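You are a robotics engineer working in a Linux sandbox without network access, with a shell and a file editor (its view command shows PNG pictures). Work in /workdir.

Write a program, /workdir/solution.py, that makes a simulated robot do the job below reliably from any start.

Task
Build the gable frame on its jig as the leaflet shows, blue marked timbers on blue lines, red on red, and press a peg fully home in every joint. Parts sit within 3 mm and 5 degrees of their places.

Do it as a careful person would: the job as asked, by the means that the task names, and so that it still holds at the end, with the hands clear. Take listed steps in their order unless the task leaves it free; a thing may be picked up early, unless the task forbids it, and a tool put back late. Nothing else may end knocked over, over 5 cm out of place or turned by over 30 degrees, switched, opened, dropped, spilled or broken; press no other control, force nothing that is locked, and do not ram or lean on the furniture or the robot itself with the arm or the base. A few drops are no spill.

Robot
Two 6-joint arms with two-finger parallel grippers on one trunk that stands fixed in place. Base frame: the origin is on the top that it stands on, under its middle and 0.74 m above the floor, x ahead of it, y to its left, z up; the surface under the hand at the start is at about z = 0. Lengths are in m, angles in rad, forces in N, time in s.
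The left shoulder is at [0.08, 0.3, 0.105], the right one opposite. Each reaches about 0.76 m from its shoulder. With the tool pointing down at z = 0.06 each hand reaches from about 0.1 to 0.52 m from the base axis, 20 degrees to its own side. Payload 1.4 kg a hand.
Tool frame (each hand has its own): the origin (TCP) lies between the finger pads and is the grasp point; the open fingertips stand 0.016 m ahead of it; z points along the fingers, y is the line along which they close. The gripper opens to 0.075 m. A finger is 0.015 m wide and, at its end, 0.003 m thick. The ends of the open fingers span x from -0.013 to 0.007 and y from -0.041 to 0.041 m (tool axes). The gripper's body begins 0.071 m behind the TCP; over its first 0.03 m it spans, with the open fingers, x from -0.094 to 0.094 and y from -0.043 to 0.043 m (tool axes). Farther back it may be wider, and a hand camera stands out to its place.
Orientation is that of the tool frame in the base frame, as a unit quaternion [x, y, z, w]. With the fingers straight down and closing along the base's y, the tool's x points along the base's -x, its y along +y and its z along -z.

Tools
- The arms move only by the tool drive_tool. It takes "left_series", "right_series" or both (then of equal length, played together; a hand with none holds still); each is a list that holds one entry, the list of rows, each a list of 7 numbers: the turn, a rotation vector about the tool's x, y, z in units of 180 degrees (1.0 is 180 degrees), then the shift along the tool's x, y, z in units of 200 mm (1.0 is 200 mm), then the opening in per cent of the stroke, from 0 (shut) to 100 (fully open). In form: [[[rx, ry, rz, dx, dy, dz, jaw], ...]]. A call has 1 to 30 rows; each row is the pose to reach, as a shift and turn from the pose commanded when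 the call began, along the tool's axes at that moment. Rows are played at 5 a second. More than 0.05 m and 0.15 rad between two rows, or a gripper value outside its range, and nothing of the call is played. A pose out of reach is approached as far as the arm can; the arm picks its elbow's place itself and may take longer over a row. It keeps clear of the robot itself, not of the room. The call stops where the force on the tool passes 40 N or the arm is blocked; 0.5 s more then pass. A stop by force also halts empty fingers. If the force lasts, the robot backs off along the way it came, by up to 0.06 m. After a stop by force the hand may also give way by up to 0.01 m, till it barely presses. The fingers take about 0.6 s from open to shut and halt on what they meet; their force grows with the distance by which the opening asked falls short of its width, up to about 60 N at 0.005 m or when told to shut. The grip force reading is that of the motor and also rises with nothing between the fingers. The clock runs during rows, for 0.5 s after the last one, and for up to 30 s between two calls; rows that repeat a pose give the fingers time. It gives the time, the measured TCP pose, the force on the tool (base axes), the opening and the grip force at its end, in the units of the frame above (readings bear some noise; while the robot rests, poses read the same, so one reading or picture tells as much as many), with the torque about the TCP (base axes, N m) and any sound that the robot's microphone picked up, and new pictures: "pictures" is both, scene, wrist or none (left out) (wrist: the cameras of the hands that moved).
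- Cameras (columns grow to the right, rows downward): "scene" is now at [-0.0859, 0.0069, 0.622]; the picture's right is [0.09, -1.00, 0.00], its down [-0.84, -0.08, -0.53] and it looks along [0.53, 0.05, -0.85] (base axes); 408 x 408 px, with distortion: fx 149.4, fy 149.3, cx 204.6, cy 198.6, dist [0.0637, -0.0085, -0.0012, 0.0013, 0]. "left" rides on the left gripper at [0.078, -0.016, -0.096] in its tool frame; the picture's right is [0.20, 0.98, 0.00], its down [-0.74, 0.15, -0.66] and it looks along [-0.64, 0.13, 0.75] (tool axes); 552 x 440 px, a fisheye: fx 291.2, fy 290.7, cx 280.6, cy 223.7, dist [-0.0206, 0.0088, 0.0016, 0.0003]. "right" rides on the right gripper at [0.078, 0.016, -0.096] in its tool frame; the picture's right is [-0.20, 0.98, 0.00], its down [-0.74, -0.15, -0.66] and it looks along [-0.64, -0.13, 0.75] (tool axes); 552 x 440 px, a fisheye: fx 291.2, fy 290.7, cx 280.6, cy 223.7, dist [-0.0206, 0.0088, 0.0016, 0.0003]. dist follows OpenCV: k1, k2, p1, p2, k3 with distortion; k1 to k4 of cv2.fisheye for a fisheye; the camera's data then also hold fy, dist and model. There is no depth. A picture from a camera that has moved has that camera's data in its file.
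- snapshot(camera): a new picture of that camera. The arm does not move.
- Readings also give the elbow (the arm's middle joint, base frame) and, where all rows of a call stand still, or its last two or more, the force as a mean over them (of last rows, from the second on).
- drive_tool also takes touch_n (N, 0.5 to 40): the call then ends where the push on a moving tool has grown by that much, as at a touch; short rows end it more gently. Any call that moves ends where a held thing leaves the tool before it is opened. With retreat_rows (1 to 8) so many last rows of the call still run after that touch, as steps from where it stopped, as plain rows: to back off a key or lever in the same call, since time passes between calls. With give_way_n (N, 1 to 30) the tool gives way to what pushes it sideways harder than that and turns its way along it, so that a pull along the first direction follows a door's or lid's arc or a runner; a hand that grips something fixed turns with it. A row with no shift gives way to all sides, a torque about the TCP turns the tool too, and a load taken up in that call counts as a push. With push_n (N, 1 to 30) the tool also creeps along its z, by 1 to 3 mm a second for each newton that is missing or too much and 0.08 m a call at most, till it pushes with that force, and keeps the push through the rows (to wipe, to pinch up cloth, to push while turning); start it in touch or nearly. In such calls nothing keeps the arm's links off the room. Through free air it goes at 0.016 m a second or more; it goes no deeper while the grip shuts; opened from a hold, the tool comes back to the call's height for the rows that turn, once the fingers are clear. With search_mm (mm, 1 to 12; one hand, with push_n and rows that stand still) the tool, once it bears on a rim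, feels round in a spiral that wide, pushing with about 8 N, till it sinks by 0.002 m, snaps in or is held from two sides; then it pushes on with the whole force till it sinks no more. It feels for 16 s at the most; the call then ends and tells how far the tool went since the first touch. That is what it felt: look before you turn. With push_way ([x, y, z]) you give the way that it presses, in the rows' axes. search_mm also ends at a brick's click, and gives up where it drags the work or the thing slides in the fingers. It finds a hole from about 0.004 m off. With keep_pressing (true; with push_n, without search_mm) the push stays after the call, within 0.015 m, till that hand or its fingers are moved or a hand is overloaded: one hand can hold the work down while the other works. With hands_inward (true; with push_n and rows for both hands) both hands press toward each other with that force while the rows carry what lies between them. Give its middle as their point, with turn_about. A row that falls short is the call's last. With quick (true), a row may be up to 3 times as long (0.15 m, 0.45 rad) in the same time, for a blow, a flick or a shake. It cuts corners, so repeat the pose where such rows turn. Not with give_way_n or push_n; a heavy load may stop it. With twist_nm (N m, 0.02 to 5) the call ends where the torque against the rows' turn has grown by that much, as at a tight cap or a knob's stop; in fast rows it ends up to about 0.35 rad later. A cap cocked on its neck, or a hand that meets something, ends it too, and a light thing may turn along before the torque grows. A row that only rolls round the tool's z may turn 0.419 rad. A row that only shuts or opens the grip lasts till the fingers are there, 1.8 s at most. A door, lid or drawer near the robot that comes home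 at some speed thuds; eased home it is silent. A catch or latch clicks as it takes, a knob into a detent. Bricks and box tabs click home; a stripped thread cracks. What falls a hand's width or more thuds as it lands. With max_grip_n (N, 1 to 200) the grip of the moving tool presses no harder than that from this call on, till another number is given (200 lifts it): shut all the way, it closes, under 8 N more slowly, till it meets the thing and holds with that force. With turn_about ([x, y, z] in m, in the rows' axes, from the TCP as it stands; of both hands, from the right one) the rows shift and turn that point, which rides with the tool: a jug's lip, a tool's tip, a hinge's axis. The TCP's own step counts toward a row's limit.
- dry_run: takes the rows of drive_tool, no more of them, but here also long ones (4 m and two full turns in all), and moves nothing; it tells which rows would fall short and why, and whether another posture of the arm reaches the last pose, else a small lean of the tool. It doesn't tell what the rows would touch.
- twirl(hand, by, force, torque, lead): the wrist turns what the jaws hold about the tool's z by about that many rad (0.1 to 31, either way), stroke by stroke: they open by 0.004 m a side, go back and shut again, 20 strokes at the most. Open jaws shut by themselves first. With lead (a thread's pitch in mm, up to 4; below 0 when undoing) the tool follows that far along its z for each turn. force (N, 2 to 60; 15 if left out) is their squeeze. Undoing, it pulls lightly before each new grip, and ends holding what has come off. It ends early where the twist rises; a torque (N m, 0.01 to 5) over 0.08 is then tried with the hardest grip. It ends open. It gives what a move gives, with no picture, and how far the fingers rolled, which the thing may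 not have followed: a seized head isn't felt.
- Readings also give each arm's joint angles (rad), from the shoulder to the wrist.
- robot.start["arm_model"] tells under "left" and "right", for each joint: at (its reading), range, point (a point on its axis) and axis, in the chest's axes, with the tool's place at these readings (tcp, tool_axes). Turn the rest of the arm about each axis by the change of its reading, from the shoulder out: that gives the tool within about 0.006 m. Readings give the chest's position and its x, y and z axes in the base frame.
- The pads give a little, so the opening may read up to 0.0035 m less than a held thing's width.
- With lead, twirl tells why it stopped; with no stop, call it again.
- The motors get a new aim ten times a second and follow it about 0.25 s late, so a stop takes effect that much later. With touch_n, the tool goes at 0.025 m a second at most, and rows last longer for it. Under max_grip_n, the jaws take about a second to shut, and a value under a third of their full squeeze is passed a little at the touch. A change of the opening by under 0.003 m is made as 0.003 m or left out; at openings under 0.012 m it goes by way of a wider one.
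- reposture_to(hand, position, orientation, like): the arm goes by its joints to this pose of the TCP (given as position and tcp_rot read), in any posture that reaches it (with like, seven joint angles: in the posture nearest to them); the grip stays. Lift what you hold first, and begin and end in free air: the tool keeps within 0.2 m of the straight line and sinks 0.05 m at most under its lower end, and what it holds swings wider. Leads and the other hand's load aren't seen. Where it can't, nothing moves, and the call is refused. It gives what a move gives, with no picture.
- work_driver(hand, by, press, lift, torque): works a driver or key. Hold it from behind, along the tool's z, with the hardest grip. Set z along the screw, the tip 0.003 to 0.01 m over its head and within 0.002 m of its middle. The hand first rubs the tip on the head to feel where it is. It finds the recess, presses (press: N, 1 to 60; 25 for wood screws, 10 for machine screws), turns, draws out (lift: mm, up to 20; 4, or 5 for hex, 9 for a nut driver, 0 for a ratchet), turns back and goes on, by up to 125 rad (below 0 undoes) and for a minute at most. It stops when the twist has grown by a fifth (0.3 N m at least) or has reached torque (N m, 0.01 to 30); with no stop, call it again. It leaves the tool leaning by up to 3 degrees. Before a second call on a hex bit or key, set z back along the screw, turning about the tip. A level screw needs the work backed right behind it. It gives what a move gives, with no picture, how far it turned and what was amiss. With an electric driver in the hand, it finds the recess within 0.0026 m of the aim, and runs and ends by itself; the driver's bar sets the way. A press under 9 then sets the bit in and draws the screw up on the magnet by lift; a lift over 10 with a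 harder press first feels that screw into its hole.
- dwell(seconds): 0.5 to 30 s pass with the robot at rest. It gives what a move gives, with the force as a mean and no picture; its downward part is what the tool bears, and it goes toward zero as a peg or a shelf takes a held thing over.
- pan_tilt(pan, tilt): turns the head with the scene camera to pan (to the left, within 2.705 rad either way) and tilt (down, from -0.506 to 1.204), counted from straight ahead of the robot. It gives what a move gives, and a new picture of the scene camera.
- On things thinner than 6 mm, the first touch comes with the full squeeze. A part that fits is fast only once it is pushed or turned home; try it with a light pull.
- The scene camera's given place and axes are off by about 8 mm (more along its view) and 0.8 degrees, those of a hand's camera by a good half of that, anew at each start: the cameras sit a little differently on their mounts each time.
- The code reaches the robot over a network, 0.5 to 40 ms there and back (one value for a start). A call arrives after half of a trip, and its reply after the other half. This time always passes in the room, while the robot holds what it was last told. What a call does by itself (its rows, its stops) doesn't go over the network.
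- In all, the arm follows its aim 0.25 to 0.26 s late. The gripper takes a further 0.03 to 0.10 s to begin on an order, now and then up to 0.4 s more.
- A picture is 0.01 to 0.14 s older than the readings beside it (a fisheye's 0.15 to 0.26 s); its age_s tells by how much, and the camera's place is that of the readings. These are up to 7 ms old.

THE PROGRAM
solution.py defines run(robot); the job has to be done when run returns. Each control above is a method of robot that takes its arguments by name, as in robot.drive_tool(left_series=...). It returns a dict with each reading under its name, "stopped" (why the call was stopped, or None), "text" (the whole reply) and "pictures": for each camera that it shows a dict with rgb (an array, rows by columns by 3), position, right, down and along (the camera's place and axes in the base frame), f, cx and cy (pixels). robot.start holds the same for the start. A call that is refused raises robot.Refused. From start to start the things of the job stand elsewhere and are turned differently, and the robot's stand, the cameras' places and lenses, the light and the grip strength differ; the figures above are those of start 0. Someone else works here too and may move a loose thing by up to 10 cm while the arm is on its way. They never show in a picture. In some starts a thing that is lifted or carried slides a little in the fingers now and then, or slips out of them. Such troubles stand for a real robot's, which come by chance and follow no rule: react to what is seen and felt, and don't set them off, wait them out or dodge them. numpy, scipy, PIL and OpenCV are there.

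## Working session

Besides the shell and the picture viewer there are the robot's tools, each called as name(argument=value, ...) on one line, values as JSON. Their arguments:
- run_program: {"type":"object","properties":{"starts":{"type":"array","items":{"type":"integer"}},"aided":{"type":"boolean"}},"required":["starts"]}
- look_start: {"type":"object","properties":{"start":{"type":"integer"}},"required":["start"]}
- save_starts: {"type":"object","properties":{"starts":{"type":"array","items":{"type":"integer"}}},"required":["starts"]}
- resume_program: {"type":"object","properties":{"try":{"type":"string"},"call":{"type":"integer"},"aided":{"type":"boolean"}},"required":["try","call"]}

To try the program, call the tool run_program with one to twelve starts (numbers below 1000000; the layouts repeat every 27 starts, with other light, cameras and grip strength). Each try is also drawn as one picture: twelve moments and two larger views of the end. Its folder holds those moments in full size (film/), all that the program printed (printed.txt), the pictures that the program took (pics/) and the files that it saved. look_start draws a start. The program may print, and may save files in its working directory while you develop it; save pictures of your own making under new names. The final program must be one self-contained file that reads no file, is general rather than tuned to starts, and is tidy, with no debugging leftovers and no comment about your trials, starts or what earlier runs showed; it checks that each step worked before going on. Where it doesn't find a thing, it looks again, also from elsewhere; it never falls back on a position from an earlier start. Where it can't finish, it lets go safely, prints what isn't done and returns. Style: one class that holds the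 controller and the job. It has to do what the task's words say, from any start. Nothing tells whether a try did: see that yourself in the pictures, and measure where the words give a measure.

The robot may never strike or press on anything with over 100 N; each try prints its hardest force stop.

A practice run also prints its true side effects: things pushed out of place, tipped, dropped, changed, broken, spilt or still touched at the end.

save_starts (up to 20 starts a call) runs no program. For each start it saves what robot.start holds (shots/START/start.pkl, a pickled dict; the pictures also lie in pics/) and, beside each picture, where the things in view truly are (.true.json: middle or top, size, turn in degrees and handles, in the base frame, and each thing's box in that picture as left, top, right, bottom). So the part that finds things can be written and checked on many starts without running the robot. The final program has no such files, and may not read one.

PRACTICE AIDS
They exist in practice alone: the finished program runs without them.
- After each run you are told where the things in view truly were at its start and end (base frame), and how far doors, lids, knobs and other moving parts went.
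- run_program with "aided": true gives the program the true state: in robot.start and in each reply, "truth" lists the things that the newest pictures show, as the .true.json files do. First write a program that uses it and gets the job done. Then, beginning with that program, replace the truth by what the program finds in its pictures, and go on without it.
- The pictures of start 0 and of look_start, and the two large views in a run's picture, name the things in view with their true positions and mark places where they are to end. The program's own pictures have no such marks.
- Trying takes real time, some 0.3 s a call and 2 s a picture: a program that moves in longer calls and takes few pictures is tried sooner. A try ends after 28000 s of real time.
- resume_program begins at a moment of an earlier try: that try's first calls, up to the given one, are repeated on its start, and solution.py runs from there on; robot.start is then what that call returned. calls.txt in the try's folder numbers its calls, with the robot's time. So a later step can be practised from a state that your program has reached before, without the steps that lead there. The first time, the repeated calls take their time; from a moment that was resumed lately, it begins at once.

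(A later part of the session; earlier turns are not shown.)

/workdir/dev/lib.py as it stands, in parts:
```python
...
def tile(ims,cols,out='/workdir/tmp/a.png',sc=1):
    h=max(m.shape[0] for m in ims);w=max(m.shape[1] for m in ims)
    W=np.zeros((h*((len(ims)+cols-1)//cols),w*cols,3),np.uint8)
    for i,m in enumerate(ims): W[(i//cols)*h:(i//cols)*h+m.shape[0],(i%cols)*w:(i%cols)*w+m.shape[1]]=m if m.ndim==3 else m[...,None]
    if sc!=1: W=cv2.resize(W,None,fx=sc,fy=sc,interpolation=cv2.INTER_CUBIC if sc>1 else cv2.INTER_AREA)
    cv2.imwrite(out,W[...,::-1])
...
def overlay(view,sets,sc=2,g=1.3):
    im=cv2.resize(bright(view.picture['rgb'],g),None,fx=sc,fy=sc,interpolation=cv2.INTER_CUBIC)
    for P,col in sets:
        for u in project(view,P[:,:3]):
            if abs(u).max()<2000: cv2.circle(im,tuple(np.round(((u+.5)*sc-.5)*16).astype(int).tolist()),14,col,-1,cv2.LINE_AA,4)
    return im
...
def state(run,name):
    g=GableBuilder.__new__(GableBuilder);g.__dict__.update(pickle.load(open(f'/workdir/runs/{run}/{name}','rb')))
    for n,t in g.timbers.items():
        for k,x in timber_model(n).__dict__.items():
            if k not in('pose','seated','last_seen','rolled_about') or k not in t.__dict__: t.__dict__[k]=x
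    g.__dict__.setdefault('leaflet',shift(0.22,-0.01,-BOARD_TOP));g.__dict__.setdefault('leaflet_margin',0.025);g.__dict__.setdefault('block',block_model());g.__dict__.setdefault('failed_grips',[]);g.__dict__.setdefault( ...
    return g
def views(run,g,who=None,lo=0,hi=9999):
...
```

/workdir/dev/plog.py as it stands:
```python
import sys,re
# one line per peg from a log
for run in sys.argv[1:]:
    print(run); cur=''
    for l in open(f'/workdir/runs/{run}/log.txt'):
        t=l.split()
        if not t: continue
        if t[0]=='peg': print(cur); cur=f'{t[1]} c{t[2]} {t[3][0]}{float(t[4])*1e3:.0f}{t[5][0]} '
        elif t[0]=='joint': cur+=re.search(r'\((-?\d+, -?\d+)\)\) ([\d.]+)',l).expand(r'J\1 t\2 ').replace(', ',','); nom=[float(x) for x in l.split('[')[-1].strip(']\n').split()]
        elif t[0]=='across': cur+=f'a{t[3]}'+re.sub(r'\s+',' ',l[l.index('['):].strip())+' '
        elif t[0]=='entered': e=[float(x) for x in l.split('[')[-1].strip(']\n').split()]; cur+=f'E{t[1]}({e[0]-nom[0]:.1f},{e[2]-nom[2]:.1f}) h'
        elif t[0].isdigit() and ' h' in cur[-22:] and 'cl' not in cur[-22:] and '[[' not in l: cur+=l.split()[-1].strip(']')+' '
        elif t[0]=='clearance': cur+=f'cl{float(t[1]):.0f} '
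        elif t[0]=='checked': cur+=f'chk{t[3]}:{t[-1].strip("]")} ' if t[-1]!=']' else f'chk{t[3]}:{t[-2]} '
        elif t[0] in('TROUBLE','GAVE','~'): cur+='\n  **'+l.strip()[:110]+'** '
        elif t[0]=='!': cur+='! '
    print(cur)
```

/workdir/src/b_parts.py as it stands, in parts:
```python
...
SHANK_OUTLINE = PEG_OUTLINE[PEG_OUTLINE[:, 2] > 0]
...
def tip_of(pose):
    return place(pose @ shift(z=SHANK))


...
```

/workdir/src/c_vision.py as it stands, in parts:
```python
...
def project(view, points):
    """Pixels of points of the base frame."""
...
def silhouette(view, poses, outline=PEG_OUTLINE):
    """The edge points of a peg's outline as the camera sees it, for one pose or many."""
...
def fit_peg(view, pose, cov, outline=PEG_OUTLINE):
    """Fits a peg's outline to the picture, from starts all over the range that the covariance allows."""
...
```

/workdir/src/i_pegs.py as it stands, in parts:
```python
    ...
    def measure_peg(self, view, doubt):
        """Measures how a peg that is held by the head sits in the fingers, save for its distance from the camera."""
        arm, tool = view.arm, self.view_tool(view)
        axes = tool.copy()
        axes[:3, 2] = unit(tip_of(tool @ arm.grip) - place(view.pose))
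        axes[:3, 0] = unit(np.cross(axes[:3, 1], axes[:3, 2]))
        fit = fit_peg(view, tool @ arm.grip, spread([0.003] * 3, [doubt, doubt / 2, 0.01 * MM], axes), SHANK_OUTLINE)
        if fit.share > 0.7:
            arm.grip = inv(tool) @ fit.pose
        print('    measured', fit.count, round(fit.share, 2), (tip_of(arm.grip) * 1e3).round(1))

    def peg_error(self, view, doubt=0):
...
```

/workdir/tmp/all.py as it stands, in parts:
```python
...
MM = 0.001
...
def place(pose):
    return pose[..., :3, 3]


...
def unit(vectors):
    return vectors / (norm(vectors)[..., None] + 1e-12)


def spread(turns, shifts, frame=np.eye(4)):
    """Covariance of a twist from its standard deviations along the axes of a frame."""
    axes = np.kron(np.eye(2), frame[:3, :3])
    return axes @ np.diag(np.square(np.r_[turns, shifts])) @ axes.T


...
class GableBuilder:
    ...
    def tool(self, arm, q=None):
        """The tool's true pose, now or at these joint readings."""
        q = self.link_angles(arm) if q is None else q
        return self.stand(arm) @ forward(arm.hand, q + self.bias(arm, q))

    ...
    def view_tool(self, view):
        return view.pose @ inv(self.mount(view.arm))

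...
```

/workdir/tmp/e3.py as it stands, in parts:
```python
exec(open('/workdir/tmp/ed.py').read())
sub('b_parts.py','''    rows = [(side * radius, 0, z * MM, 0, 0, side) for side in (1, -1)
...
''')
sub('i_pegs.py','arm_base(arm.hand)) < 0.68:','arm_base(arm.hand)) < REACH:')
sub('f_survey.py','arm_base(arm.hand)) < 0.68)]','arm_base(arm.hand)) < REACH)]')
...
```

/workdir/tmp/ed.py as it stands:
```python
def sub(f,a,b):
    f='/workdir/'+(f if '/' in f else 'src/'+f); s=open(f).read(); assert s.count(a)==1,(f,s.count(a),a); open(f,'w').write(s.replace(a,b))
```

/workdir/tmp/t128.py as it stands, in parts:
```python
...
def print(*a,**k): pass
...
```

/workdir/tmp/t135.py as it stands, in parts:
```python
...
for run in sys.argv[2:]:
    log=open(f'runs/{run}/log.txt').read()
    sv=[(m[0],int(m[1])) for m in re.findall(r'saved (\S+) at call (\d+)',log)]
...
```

```bash
cd /workdir; cat > tmp/t138.py <<'E'
exec(open('dev/lib.py').read())
run='044_start43'; g=state(run,'trouble391.pkl'); ims=[];i2=[]
for n in (327,331,332,337,345,384):
    v=views(run,g,None,n,n)[0]
    if n==327: c=(280,190); sets=[]
    else:
        p=g.view_tool(v)@v.grip; c=project(v,tip_of(p)[None])[0].astype(int)+(0,15); sets=[(silhouette(v,p,SHANK_OUTLINE),(0,255,0))]
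    im=overlay(v,sets,sc=3,g=1.5); ims.append(im[c[1]*3-150:c[1]*3+150,c[0]*3-100:c[0]*3+100])
    i2.append(cv2.resize(np.uint8(v.oak*255),None,fx=3,fy=3)[c[1]*3-150:c[1]*3+150,c[0]*3-100:c[0]*3+100])
tile(ims+i2,6)
E
python3 tmp/t138.py; sed -n 76,135p src/c_vision.py; grep -n "SHANK_OUTLINE\|PEG_OUTLINE\|HEAD_OUTLINE" -A3 src/b_parts.py
```

```text
    sines = -unit(rays)[..., 2]
    for foot in (arm_base(hand)[:2] for hand in SIDE):
        share = np.clip(((foot - eye[..., :2]) * unit(rays[..., :2])).sum(-1) / norm(rays[..., :2]), 0, 1)
        sines = sines * (norm(eye[..., :2] + share[..., None] * rays[..., :2] - foot) > 0.05)
    return sines


def line_maps(rgb):
    """How much each pixel looks like a thin red, white or blue line."""
    logs = blur(np.log(rgb.astype(np.float32) + 8), 0.8)
    red, green, blue = np.moveaxis(cv2.morphologyEx(logs, cv2.MORPH_TOPHAT, np.ones((9, 9), np.uint8)), -1, 0)
    return np.clip(np.dstack([2 * (red - 0.7 * blue - 0.08), (np.minimum(red, green) - 0.15) * (blue > 0.6 * red),
                              1.5 * (blue - red - 0.08)]), 0, 1)


def hide(view, free, prisms, margin=3):
    """A copy of the mask of free pixels, without what these prisms cover."""
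    free = free.copy()
    for prism in prisms:
        top, bottom = np.split(np.round(project(view, prism)).astype(np.int32), 2)
        sides = np.stack([top, np.roll(top, -1, 0), np.roll(bottom, -1, 0), bottom], 1)
        for polygon in (top, bottom, *sides):
            cv2.fillPoly(free, [polygon], 0)
        cv2.polylines(free, [top, bottom, *sides], True, 0, 2 * margin)
    return free


def find_edges(view, edges, radius):
    """Looks across each edge point for its edge: gives pixels, normals and contrasts."""
    pixels = project(view, edges[:, :3])
    along = unit(project(view, edges[:, :3] + MM * edges[:, 3:6]) - pixels)
    normal = np.c_[along[:, 1], -along[:, 0]]
    offsets = np.arange(-radius - 4, radius + 4.1, 0.5)
    grid = (pixels[:, None, None] + normal[:, None, None] * offsets[:, None, None]
            + along[:, None, None] * np.array([[-1.5], [0], [1.5]]))
    taps = np.arange(-8, 9) / 2
    ridge = (1 - (taps / 1.6)**2) * np.exp(-(taps / 1.6)**2 / 2)
    response = np.zeros((len(edges), len(offsets) - 16), np.float32)
    for channel in np.unique(edges[:, 6]).astype(int):
        rows = edges[:, 6] == channel
        kernel = ridge - ridge.mean() if channel < WOOD else taps * np.exp(-taps**2 / 1.5)
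        values = channels(colours(view, grid[rows]).mean(2))
        if channel == OAK:  # in the gripper's shadow, a peg is merely dark
            profiles = [sample(view.oak, grid[rows]).mean(2) / 2, -np.log(values[WOOD] + 8) / 3, *values[:WOOD]]
        else:
            profiles = [values[channel] / (values[channel].max(1, keepdims=True) + 10)]
            if channel == WOOD:  # before white paper, wood is the darker one
                profiles.append(-np.maximum(values[BLUE] - 100, 0) / 400)
        steps = np.array([cv2.filter2D(profile, -1, kernel[None] / kernel[kernel > 0].sum()) for profile in profiles])
        if channel == OAK:  # tint and darkness tell a peg's edge from others; the plain colours place it best
            likely = np.clip(cv2.dilate(steps[:2].max(0), np.ones((1, 5))) / 0.08 - 0.3, 0, 1)
            steps = [likely * np.linalg.norm(steps[2:], axis=0) / (values[WOOD].max(1, keepdims=True) + 40)]
        response[rows] = np.max(steps, 0)[:, 8:-8]
    offsets = offsets[9:-9]
    before, middle, after = response[:, :-2], response[:, 1:-1], response[:, 2:]
    peaks = middle * (middle >= before) * (middle >= after)
    best = np.arange(len(edges)), (peaks * np.exp(-(offsets / radius)**2)).argmax(1)
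    fine = (before[best] - after[best]) / np.minimum(before[best] - 2 * middle[best] + after[best], -1e-6) / 4
    return pixels + normal * (offsets[best[1]] + np.clip(fine, -0.5, 0.5))[:, None], normal, peaks[best]

133:PEG_OUTLINE, PEG_STATIONS = peg_outline((-1, 1)), np.linspace(-HEAD, SHANK - 2 * MM, 12)
134:HEAD_OUTLINE = np.array([row for row in peg_outline((-1, -0.6, -0.2, 0.2, 0.6, 1)) if row[2] <= 0])
135:SHANK_OUTLINE = PEG_OUTLINE[PEG_OUTLINE[:, 2] > 0]
136-
137-
138-def new_peg(pose, score):
```

View /workdir/tmp/a.png

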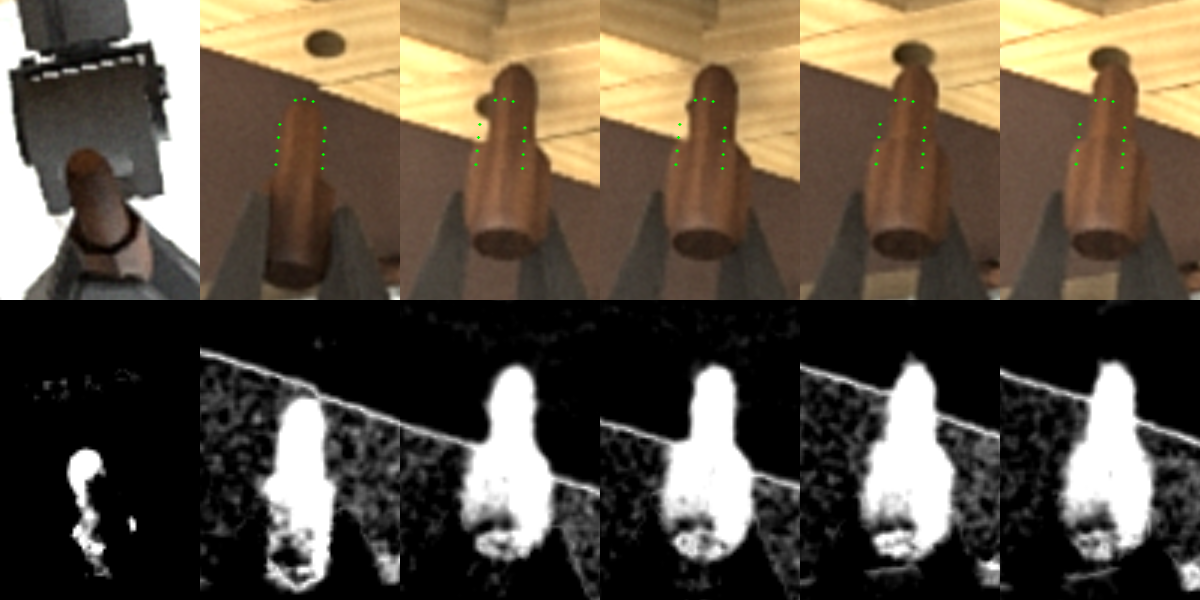

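```bash
cd /workdir; cat > tmp/t139.py <<'E'
exec(open('dev/lib.py').read())
import re
ims=[];tot=0
for run in sorted(glob.glob('runs/04[2-4]_*')):
    run=run[5:]; L=open(f'runs/{run}/log.txt').read().split('\n'); bad=[]
    for a,b in zip(L,L[1:]):
        m=re.match(r'\s+measured (\d+) (\S+)',a); n=re.match(r'\s+(\d+) \[',b)
        if m and n:
            tot+=1
            if float(m[2])<=0.7: bad.append((int(n[1]),float(m[2])))
    if not bad: continue
    g=state(run,'t7.pkl'); res=[]
    for n,sh in bad[:5]:
        v=views(run,g,None,n,n)[0]; tool=g.view_tool(v); axes=tool.copy()
        axes[:3, 2] = unit(tip_of(tool @ v.grip) - place(v.pose)); axes[:3, 0] = unit(np.cross(axes[:3, 1], axes[:3, 2]))
        fit = fit_peg(v, tool @ v.grip, spread([0.003] * 3, [4*MM, MM, 0.01 * MM], axes), SHANK_OUTLINE)
        d=(place(fit.pose)-place(tool@v.grip))@axes[:3,:3]*1e3
        res.append(f'{n}:{sh}->{fit.share:.2f} {d[0]:.1f},{d[1]:.1f}')
        if fit.share>0.7 and abs(d[0])>1.2:
            c=project(v,tip_of(fit.pose)[None])[0].astype(int)+(0,15)
            im=overlay(v,[(silhouette(v,fit.pose,SHANK_OUTLINE),(0,255,0))],sc=2,g=1.5)[c[1]*2-80:c[1]*2+80,c[0]*2-60:c[0]*2+60].copy()
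            cv2.putText(im,f'{run[9:]}:{n} {fit.share:.2f}',(0,12),0,.45,(255,0,0),1); ims.append(im)
    print(run,len(bad),' | '.join(res))
print(tot); tile(ims[:30],10)
E
python3 tmp/t139.py
```

```text
042_start1 26 350:0.64->0.91 -1.0,0.5 | 351:0.18->0.91 1.1,0.8 | 352:0.27->1.00 -1.8,1.1 | 459:0.64->0.82 -0.6,0.2 | 498:0.64->0.91 2.4,-0.1
042_start13 9 372:0.4->0.91 -0.4,0.8 | 373:0.6->1.00 0.8,0.5 | 377:0.7->0.91 0.5,0.3 | 378:0.6->1.00 1.2,0.0 | 381:0.7->0.73 0.2,0.2
042_start15 19 395:0.0->0.64 2.8,-0.2 | 396:0.64->0.91 -0.7,0.6 | 398:0.64->0.00 -5.8,0.1 | 402:0.64->0.00 -5.5,0.3 | 403:0.45->0.91 2.0,-0.0
042_start16 11 280:0.64->1.00 -0.8,0.2 | 287:0.64->0.82 -1.8,0.2 | 288:0.36->0.82 -1.0,0.3 | 289:0.45->1.00 -1.4,0.1 | 323:0.64->0.64 -0.0,0.1
042_start17 11 263:0.7->1.00 1.5,0.1 | 270:0.7->0.91 2.5,-0.1 | 271:0.6->1.00 1.2,0.3 | 305:0.64->0.91 0.6,-0.5 | 366:0.7->0.70 -0.3,0.3
042_start18 40 319:0.0->0.00 -8.0,0.0 | 320:0.6->1.00 0.8,-0.0 | 321:0.7->0.90 0.3,0.1 | 322:0.7->0.90 -1.8,0.3 | 349:0.7->1.00 -1.6,0.3
042_start19 13 411:0.55->1.00 -2.8,0.1 | 412:0.55->1.00 -3.3,0.4 | 413:0.55->1.00 -1.3,0.1 | 440:0.45->0.91 -2.8,0.5 | 478:0.0->0.00 0.3,1.8
042_start2 19 271:0.7->0.80 -0.4,0.1 | 292:0.7->1.00 1.0,-0.1 | 407:0.7->0.00 -7.9,0.0 | 408:0.6->0.70 0.1,-0.3 | 412:0.7->0.70 0.4,-0.4
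043_start27 6 251:0.7->1.00 2.3,-0.5 | 304:0.0->0.80 -1.4,0.4 | 305:0.4->0.91 -0.7,0.7 | 306:0.4->1.00 -0.9,0.7 | 307:0.5->0.90 -0.9,0.5
043_start28 18 317:0.0->0.00 -8.0,0.0 | 318:0.18->0.91 1.2,0.5 | 319:0.64->0.73 -0.0,0.7 | 416:0.6->0.00 -5.5,0.2 | 418:0.55->0.91 -1.2,0.5
043_start30 8 240:0.7->0.91 3.1,0.1 | 362:0.67->0.67 -0.2,-0.4 | 363:0.56->0.90 1.4,-0.5 | 364:0.56->0.89 -0.9,-0.3 | 368:0.67->0.67 -0.3,-0.2
043_start33 3 342:0.64->1.00 -0.8,0.0 | 398:0.55->0.91 -0.6,0.6 | 464:0.64->0.64 -0.2,-0.4
043_start38 5 332:0.67->0.89 0.4,-0.2 | 333:0.67->0.80 -0.1,0.4 | 418:0.7->0.91 2.2,-0.2 | 457:0.64->0.64 2.9,0.0 | 458:0.7->0.80 0.0,-0.1
043_start41 25 332:0.5->0.91 2.2,0.1 | 337:0.7->0.70 0.1,0.1 | 338:0.7->0.82 0.0,0.6 | 339:0.7->1.00 0.0,0.5 | 369:0.64->0.73 0.2,0.1
043_start42 29 289:0.5->0.82 1.5,0.1 | 294:0.7->0.73 -0.2,0.4 | 296:0.6->0.82 2.5,-0.1 | 341:0.7->0.82 2.3,-0.1 | 376:0.55->0.82 1.8,-0.1
043_start46 10 290:0.64->1.00 -1.6,0.6 | 294:0.64->0.73 -1.5,0.0 | 325:0.67->0.82 2.8,-0.3 | 420:0.7->0.73 1.5,-0.3 | 421:0.5->0.91 3.1,-0.4
044_start29 21 272:0.7->0.91 3.1,0.1 | 273:0.7->0.82 3.0,0.1 | 328:0.7->1.00 -0.9,0.0 | 385:0.6->0.00 -6.0,0.0 | 386:0.6->0.73 3.7,-0.2
044_start31 13 257:0.64->0.82 0.9,0.1 | 283:0.0->0.00 -8.0,-0.0 | 319:0.7->0.91 1.9,0.2 | 320:0.7->0.91 1.4,0.3 | 321:0.6->0.91 1.4,0.1
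044_start32 10 283:0.64->0.64 -0.1,0.6 | 284:0.18->0.82 -0.2,0.9 | 413:0.64->0.00 8.0,2.0 | 439:0.64->0.73 0.6,0.1 | 440:0.45->0.82 -1.0,0.5
044_start34 17 336:0.64->0.91 -0.8,0.2 | 401:0.64->0.91 -0.1,0.2 | 402:0.64->0.82 -0.6,0.4 | 406:0.64->0.73 -2.5,0.4 | 407:0.45->0.82 1.9,-0.2
044_start35 14 273:0.6->0.00 -7.3,-0.0 | 274:0.4->0.80 -0.7,0.5 | 275:0.4->0.80 -0.7,0.6 | 276:0.6->0.80 -0.3,0.5 | 303:0.5->0.91 1.0,0.2
044_start36 9 308:0.64->1.00 -1.1,0.3 | 310:0.64->1.00 -1.1,0.0 | 437:0.0->0.80 -6.3,0.7 | 438:0.18->0.80 -6.5,0.7 | 439:0.18->0.60 -6.5,0.4
044_start39 12 264:0.6->0.89 -1.7,0.6 | 265:0.5->0.80 -1.7,0.6 | 266:0.6->0.90 -0.9,0.1 | 294:0.7->0.70 0.0,0.0 | 384:0.0->0.00 -6.0,0.0
044_start40 4 346:0.55->0.82 -0.3,0.0 | 467:0.7->0.89 -0.6,0.1 | 574:0.64->0.80 -0.6,0.0 | 615:0.64->1.00 1.0,-0.0
044_start43 40 267:0.55->1.00 -1.0,0.1 | 303:0.7->0.91 2.5,-0.2 | 331:0.64->0.64 0.0,0.5 | 332:0.0->1.00 6.5,0.9 | 333:0.09->1.00 6.5,1.0
1838
```

View /workdir/tmp/a.png

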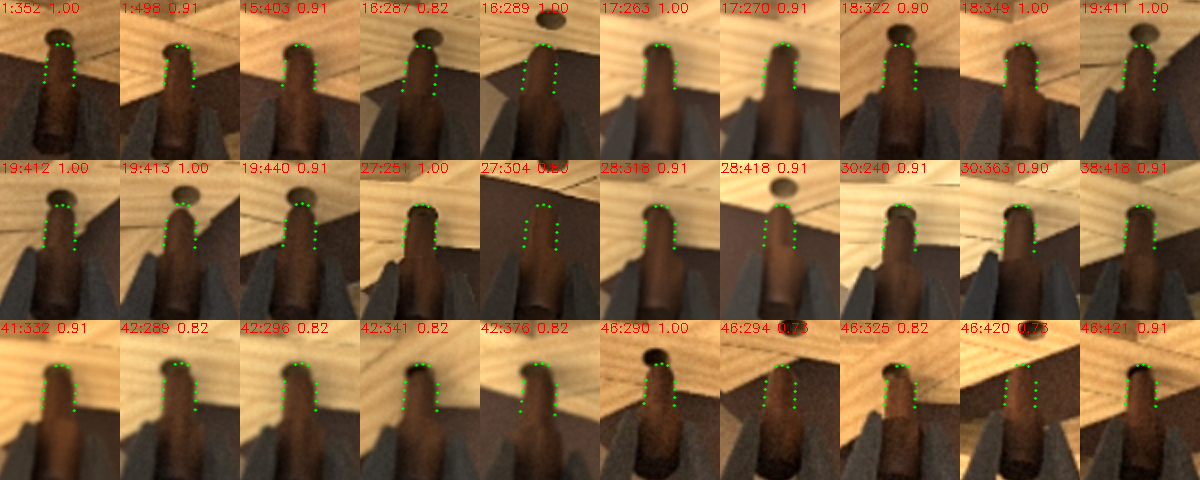

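```bash
cd /workdir; python3 - <<'E'
exec(open('tmp/ed.py').read())
sub('i_pegs.py','''        fit = fit_peg(view, tool @ arm.grip, spread([0.003] * 3, [doubt, doubt / 2, 0.01 * MM], axes), SHANK_OUTLINE)
        if fit.share > 0.7:
''','''        fit = fit_peg(view, tool @ arm.grip, spread([0.003] * 3, [doubt, doubt / 2, 0.01 * MM], axes), SHANK_OUTLINE)
        if fit.share < 0.4 and doubt > MM:  # it may have slid a long way
            fit = fit_peg(view, tool @ arm.grip, spread([0.003] * 3, [4 * MM, MM, 0.01 * MM], axes), SHANK_OUTLINE)
        if fit.share > 0.7:
''')
E
grep -vE "clearance|saved" runs/044_start36/log.txt | grep -A40 "^     437" | cut -c1-120 | awk '{$1=$1};1' | tr '\n' '|'; echo; grep -vE "measured|tip |clearance|saved" runs/044_start34/log.txt | awk '/t2.pkl|timber blue brace/{p=1} p{print} /timber collar/{exit}' | cut -c1-150 | grep -v "^     [0-9]"; python3 dev/plog.py 044_start34 | cut -c1-150
```

```text
437 [-0.6 0.5 39.1]|measured 2 0.18 [ 7.4 0. 44. ]|438 [-1.1 1.3 22.4]|measured 2 0.18 [ 7.4 0. 44. ]|439 [ 2.1 -2.4 26.7]|measured 2 0.18 [ 7.4 0. 44. ]|440 [-0.3 -0.1 25.5]|443 [-1.7 0.7 -1.7]|tip [0. 0. 0.]|entered 0 [ 6.1 0.3 46.5]|445 [ -0.5 -0.1 -10.8]|checked 448 21 1.0 0.91 [-0.1 -0.2 -0. ]|peg 448 1.0 right 0.008 True [ 403.508 -436.548 6.5 ] [ 0.955 0. -0.296] None|descended [-0.7 -0.2 1.6]|picked 455 0.95 0.0066|joint ('tie beam', 'blue brace', (0, 40)) 0.26 1.1 nominal [ 5.133 0. 40.932]|across 462 9 1.0 [-1. -0. 0.9]|measured 9 0.82 [ 5.8 0.1 42.8]|466 [-3. 1. 36.5]|measured 9 0.82 [ 5.9 0.2 42.8]|467 [-1.9 2.6 22.3]|measured 7 0.64 [ 5.9 0.2 42.8]|468 [ 3. 0.1 27.7]|measured 6 0.55 [ 5.9 0.2 42.8]|469 [-3.2 1.2 22.9]|472 [-0.2 0.2 6.1]|tip [0. 0. 0.]|entered 0 [ 5.7 0.2 43.1]|474 [-0.1 0.1 -0.5]|checked 477 21 1.0 1.0 [0. 0. 0.2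]|peg 477 5.9 left 0.013 False [144.274 -88.48 6.5 ] [-0.989 0. 0.149] None|descended [-1. 0.3 0.6]|picked 483 0.95 0.0118|peg 489 1.0 right 0.008 True [166.577 0.231 6.5 ] [-0.989 0. -0.149] None|descended [-0.7 1.5 -0.2]|picked 496 0.97 0.0067|joint ('red post', 'red brace', (-65, -105)) 0.26 1.2 nominal [ 5.133 0. 40.932]|across 503 11 1.0 [-0.2 0. 0.1]|measured 10 0.91 [ 5.2 0.2 41.2]|507 [-1.5 0.7 38.4]|measured 9 0.82 [ 5.3 0.2 41.3]|
timber blue brace 7.6 right True [-5.684  0.     5.99 ] [ 0.296  0.    -0.955] None 146
TROUBLE the blue brace has moved 149
timber blue brace 7.6 right True [-5.684  0.     5.99 ] [ 0.296  0.    -0.955] None 154
    descended [-0.3  1.1  1.1]
timber blue brace 3.0 left False [-3.38   0.     6.671] [ 0.149  0.    -0.989] None 166
    descended [-0.5 -1.2 -0.4]
timber red brace 3.7 left False [-3.38   0.     6.671] [ 0.149  0.    -0.989] None 189
    descended [ 0.5  0.4 -0.3]
timber blue rafter 3.2 left False [-22.527   1.439   3.371] [ 0.435 -0.108 -0.894] None 203
    descended [ 0.6  0.1 -0.9]
TROUBLE the blue rafter is not to be seen in the fingers 220
timber blue rafter 1.8 left False [-20.35    0.      2.059] [ 0.296  0.    -0.955] None 229
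TROUBLE the blue rafter has moved 231
timber blue rafter 2.0 left False [-18.046   0.      1.717] [ 0.149  0.    -0.989] None 233
    descended [-0.3 -0.4  0.6]
    descended [-0.5 -0.1  1.1]
   picked 254 0.88 0.0065
timber red rafter 7.3 left True [-18.046   0.      1.717] [ 0.149  0.    -0.989] None 260
    descended [ 0.  -0.  -1.2]
timber red rafter 2.1 right False [-20.35    0.      2.059] [ 0.296  0.    -0.955] None 273
    descended [ 1.  -0.2  1.4]
timber collar beam 1.8 left False [ 5.684 -0.     2.059] [-0.296  0.    -0.955] None 294
044_start34

  **TROUBLE the blue brace has moved 149** 
  **TROUBLE the blue rafter is not to be seen in the fingers 220** 
  **TROUBLE the blue rafter has moved 231** 
316 c0.8 r8T J0,-150 t0.4 a1.0[ 0.2 -0. -0.8] E0(-0.4,-0.7) h-1.1 cl4 chk1.0:-0. 
344 c1.1 r8T J0,150 t0.26 a0.67[ 1. 0. -4.] E1(-1.2,1.8) h-0.5 cl6 chk1.0:0.1 
381 c1.3 r8T J72,-78 t0.4 a1.0[-0.8 0. 1.5] E3(0.7,1.8) h-2.3 cl7 chk0.9:-0.2 
432 c2.2 r8T J72,78 t0.26 a1.0[-1.3 0. 3.2] E0(0.1,0.5) h0.3 cl5 chk0.95:-0.2 
461 c3.9 r8T J0,-40 t0.26 a0.89[ 2.7 0. -2.3] E0(1.2,-2.1) h0.8 cl3 chk0.9:0.1 
489 c6.7 r13F 
502 c0.9 r8T J0,40 t0.26 a1.0[ 0.2 -0. -1.4] E0(0.4,0.3) h-1.8 cl5 chk0.9:0.1 
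530 c6.7 r13F 
543 c0.8 r8T J-65,-105 t0.26 a1.0[-0.9 -0. -0.6] E0(-0.1,3.5) h-6.2 cl8 chk0.95:0.2 
571 c6.9 r8F 
584 c0.8 r8T J-65,105 t0.26 a1.0[-1.1 -0. -0.3] E1(-1.3,-0.2) h-0.4 cl4 chk1.0:-0.5 
618 c8.0 r35F 
631 c0.7 r8T J0,-105 t0.26 a1.0[-1.1 -0. -0.1] E1(-1.0,-1.0) h0.4 cl4 chk0.76:1.3 
667 c12.9 r35F 
680 c0.7 r8T J0,105 t0.26 a1.0[-0.1 0. 5.3] E1(0.8,0.9) h-0.5 cl6 chk0.9:0.3 
716 c12.2 r35F 
  **TROUBLE a peg has moved 719** 
726 c11.1 r35F 
738 c0.7 r8T J150,0 t0.4 a1.0[-2.3 0. 3.4] E0(-1.2,1.2) h-1.9 cl5 chk0.9:-0.1 
```

```bash
cd /workdir; cat dev/build.sh; cat dev/x20.py; wc -l src/*.py; ls runs | tail -15
```

```text
#!/bin/bash
# build.sh [experiment file]: without an argument, the clean solution (debug lines = single-quoted prints and dumps are dropped)
cd /workdir; if [ -z "$1" ]; then cat src/*.py | grep -vE "^\s*(print\('|dump\()" > solution.py; else cat src/*.py dev/hook.py $1 > solution.py; fi
python3 -c "import ast;ast.parse(open('solution.py').read())" && wc -l solution.py
def run(robot):
    g=hooked(robot)
    try: g.build()
    except Exception: print('CRASH',traceback.format_exc()[-900:])
    realprint(''.join(l[:110].strip()+'\n' for l in LOG if 'TROUBLE' in l or '~' in l or 'Stopped' in l)[-1200:]+''.join(l for l in LOG if 'CRASH' in l),sum(t.seated for t in g.timbers.values()),len(g.seated_pegs()),g.robot.n)
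   247 src/a_geometry.py
   199 src/b_parts.py
   403 src/c_vision.py
   166 src/d_control.py
   246 src/e_motion.py
   254 src/f_survey.py
   216 src/g_grasp.py
   207 src/h_timbers.py
   327 src/i_pegs.py
    53 src/j_job.py
  2318 total
043_start38
043_start41
043_start42
043_start46
044_start29
044_start31
044_start32
044_start34
044_start35
044_start36
044_start37
044_start39
044_start40
044_start43
046_start37
```

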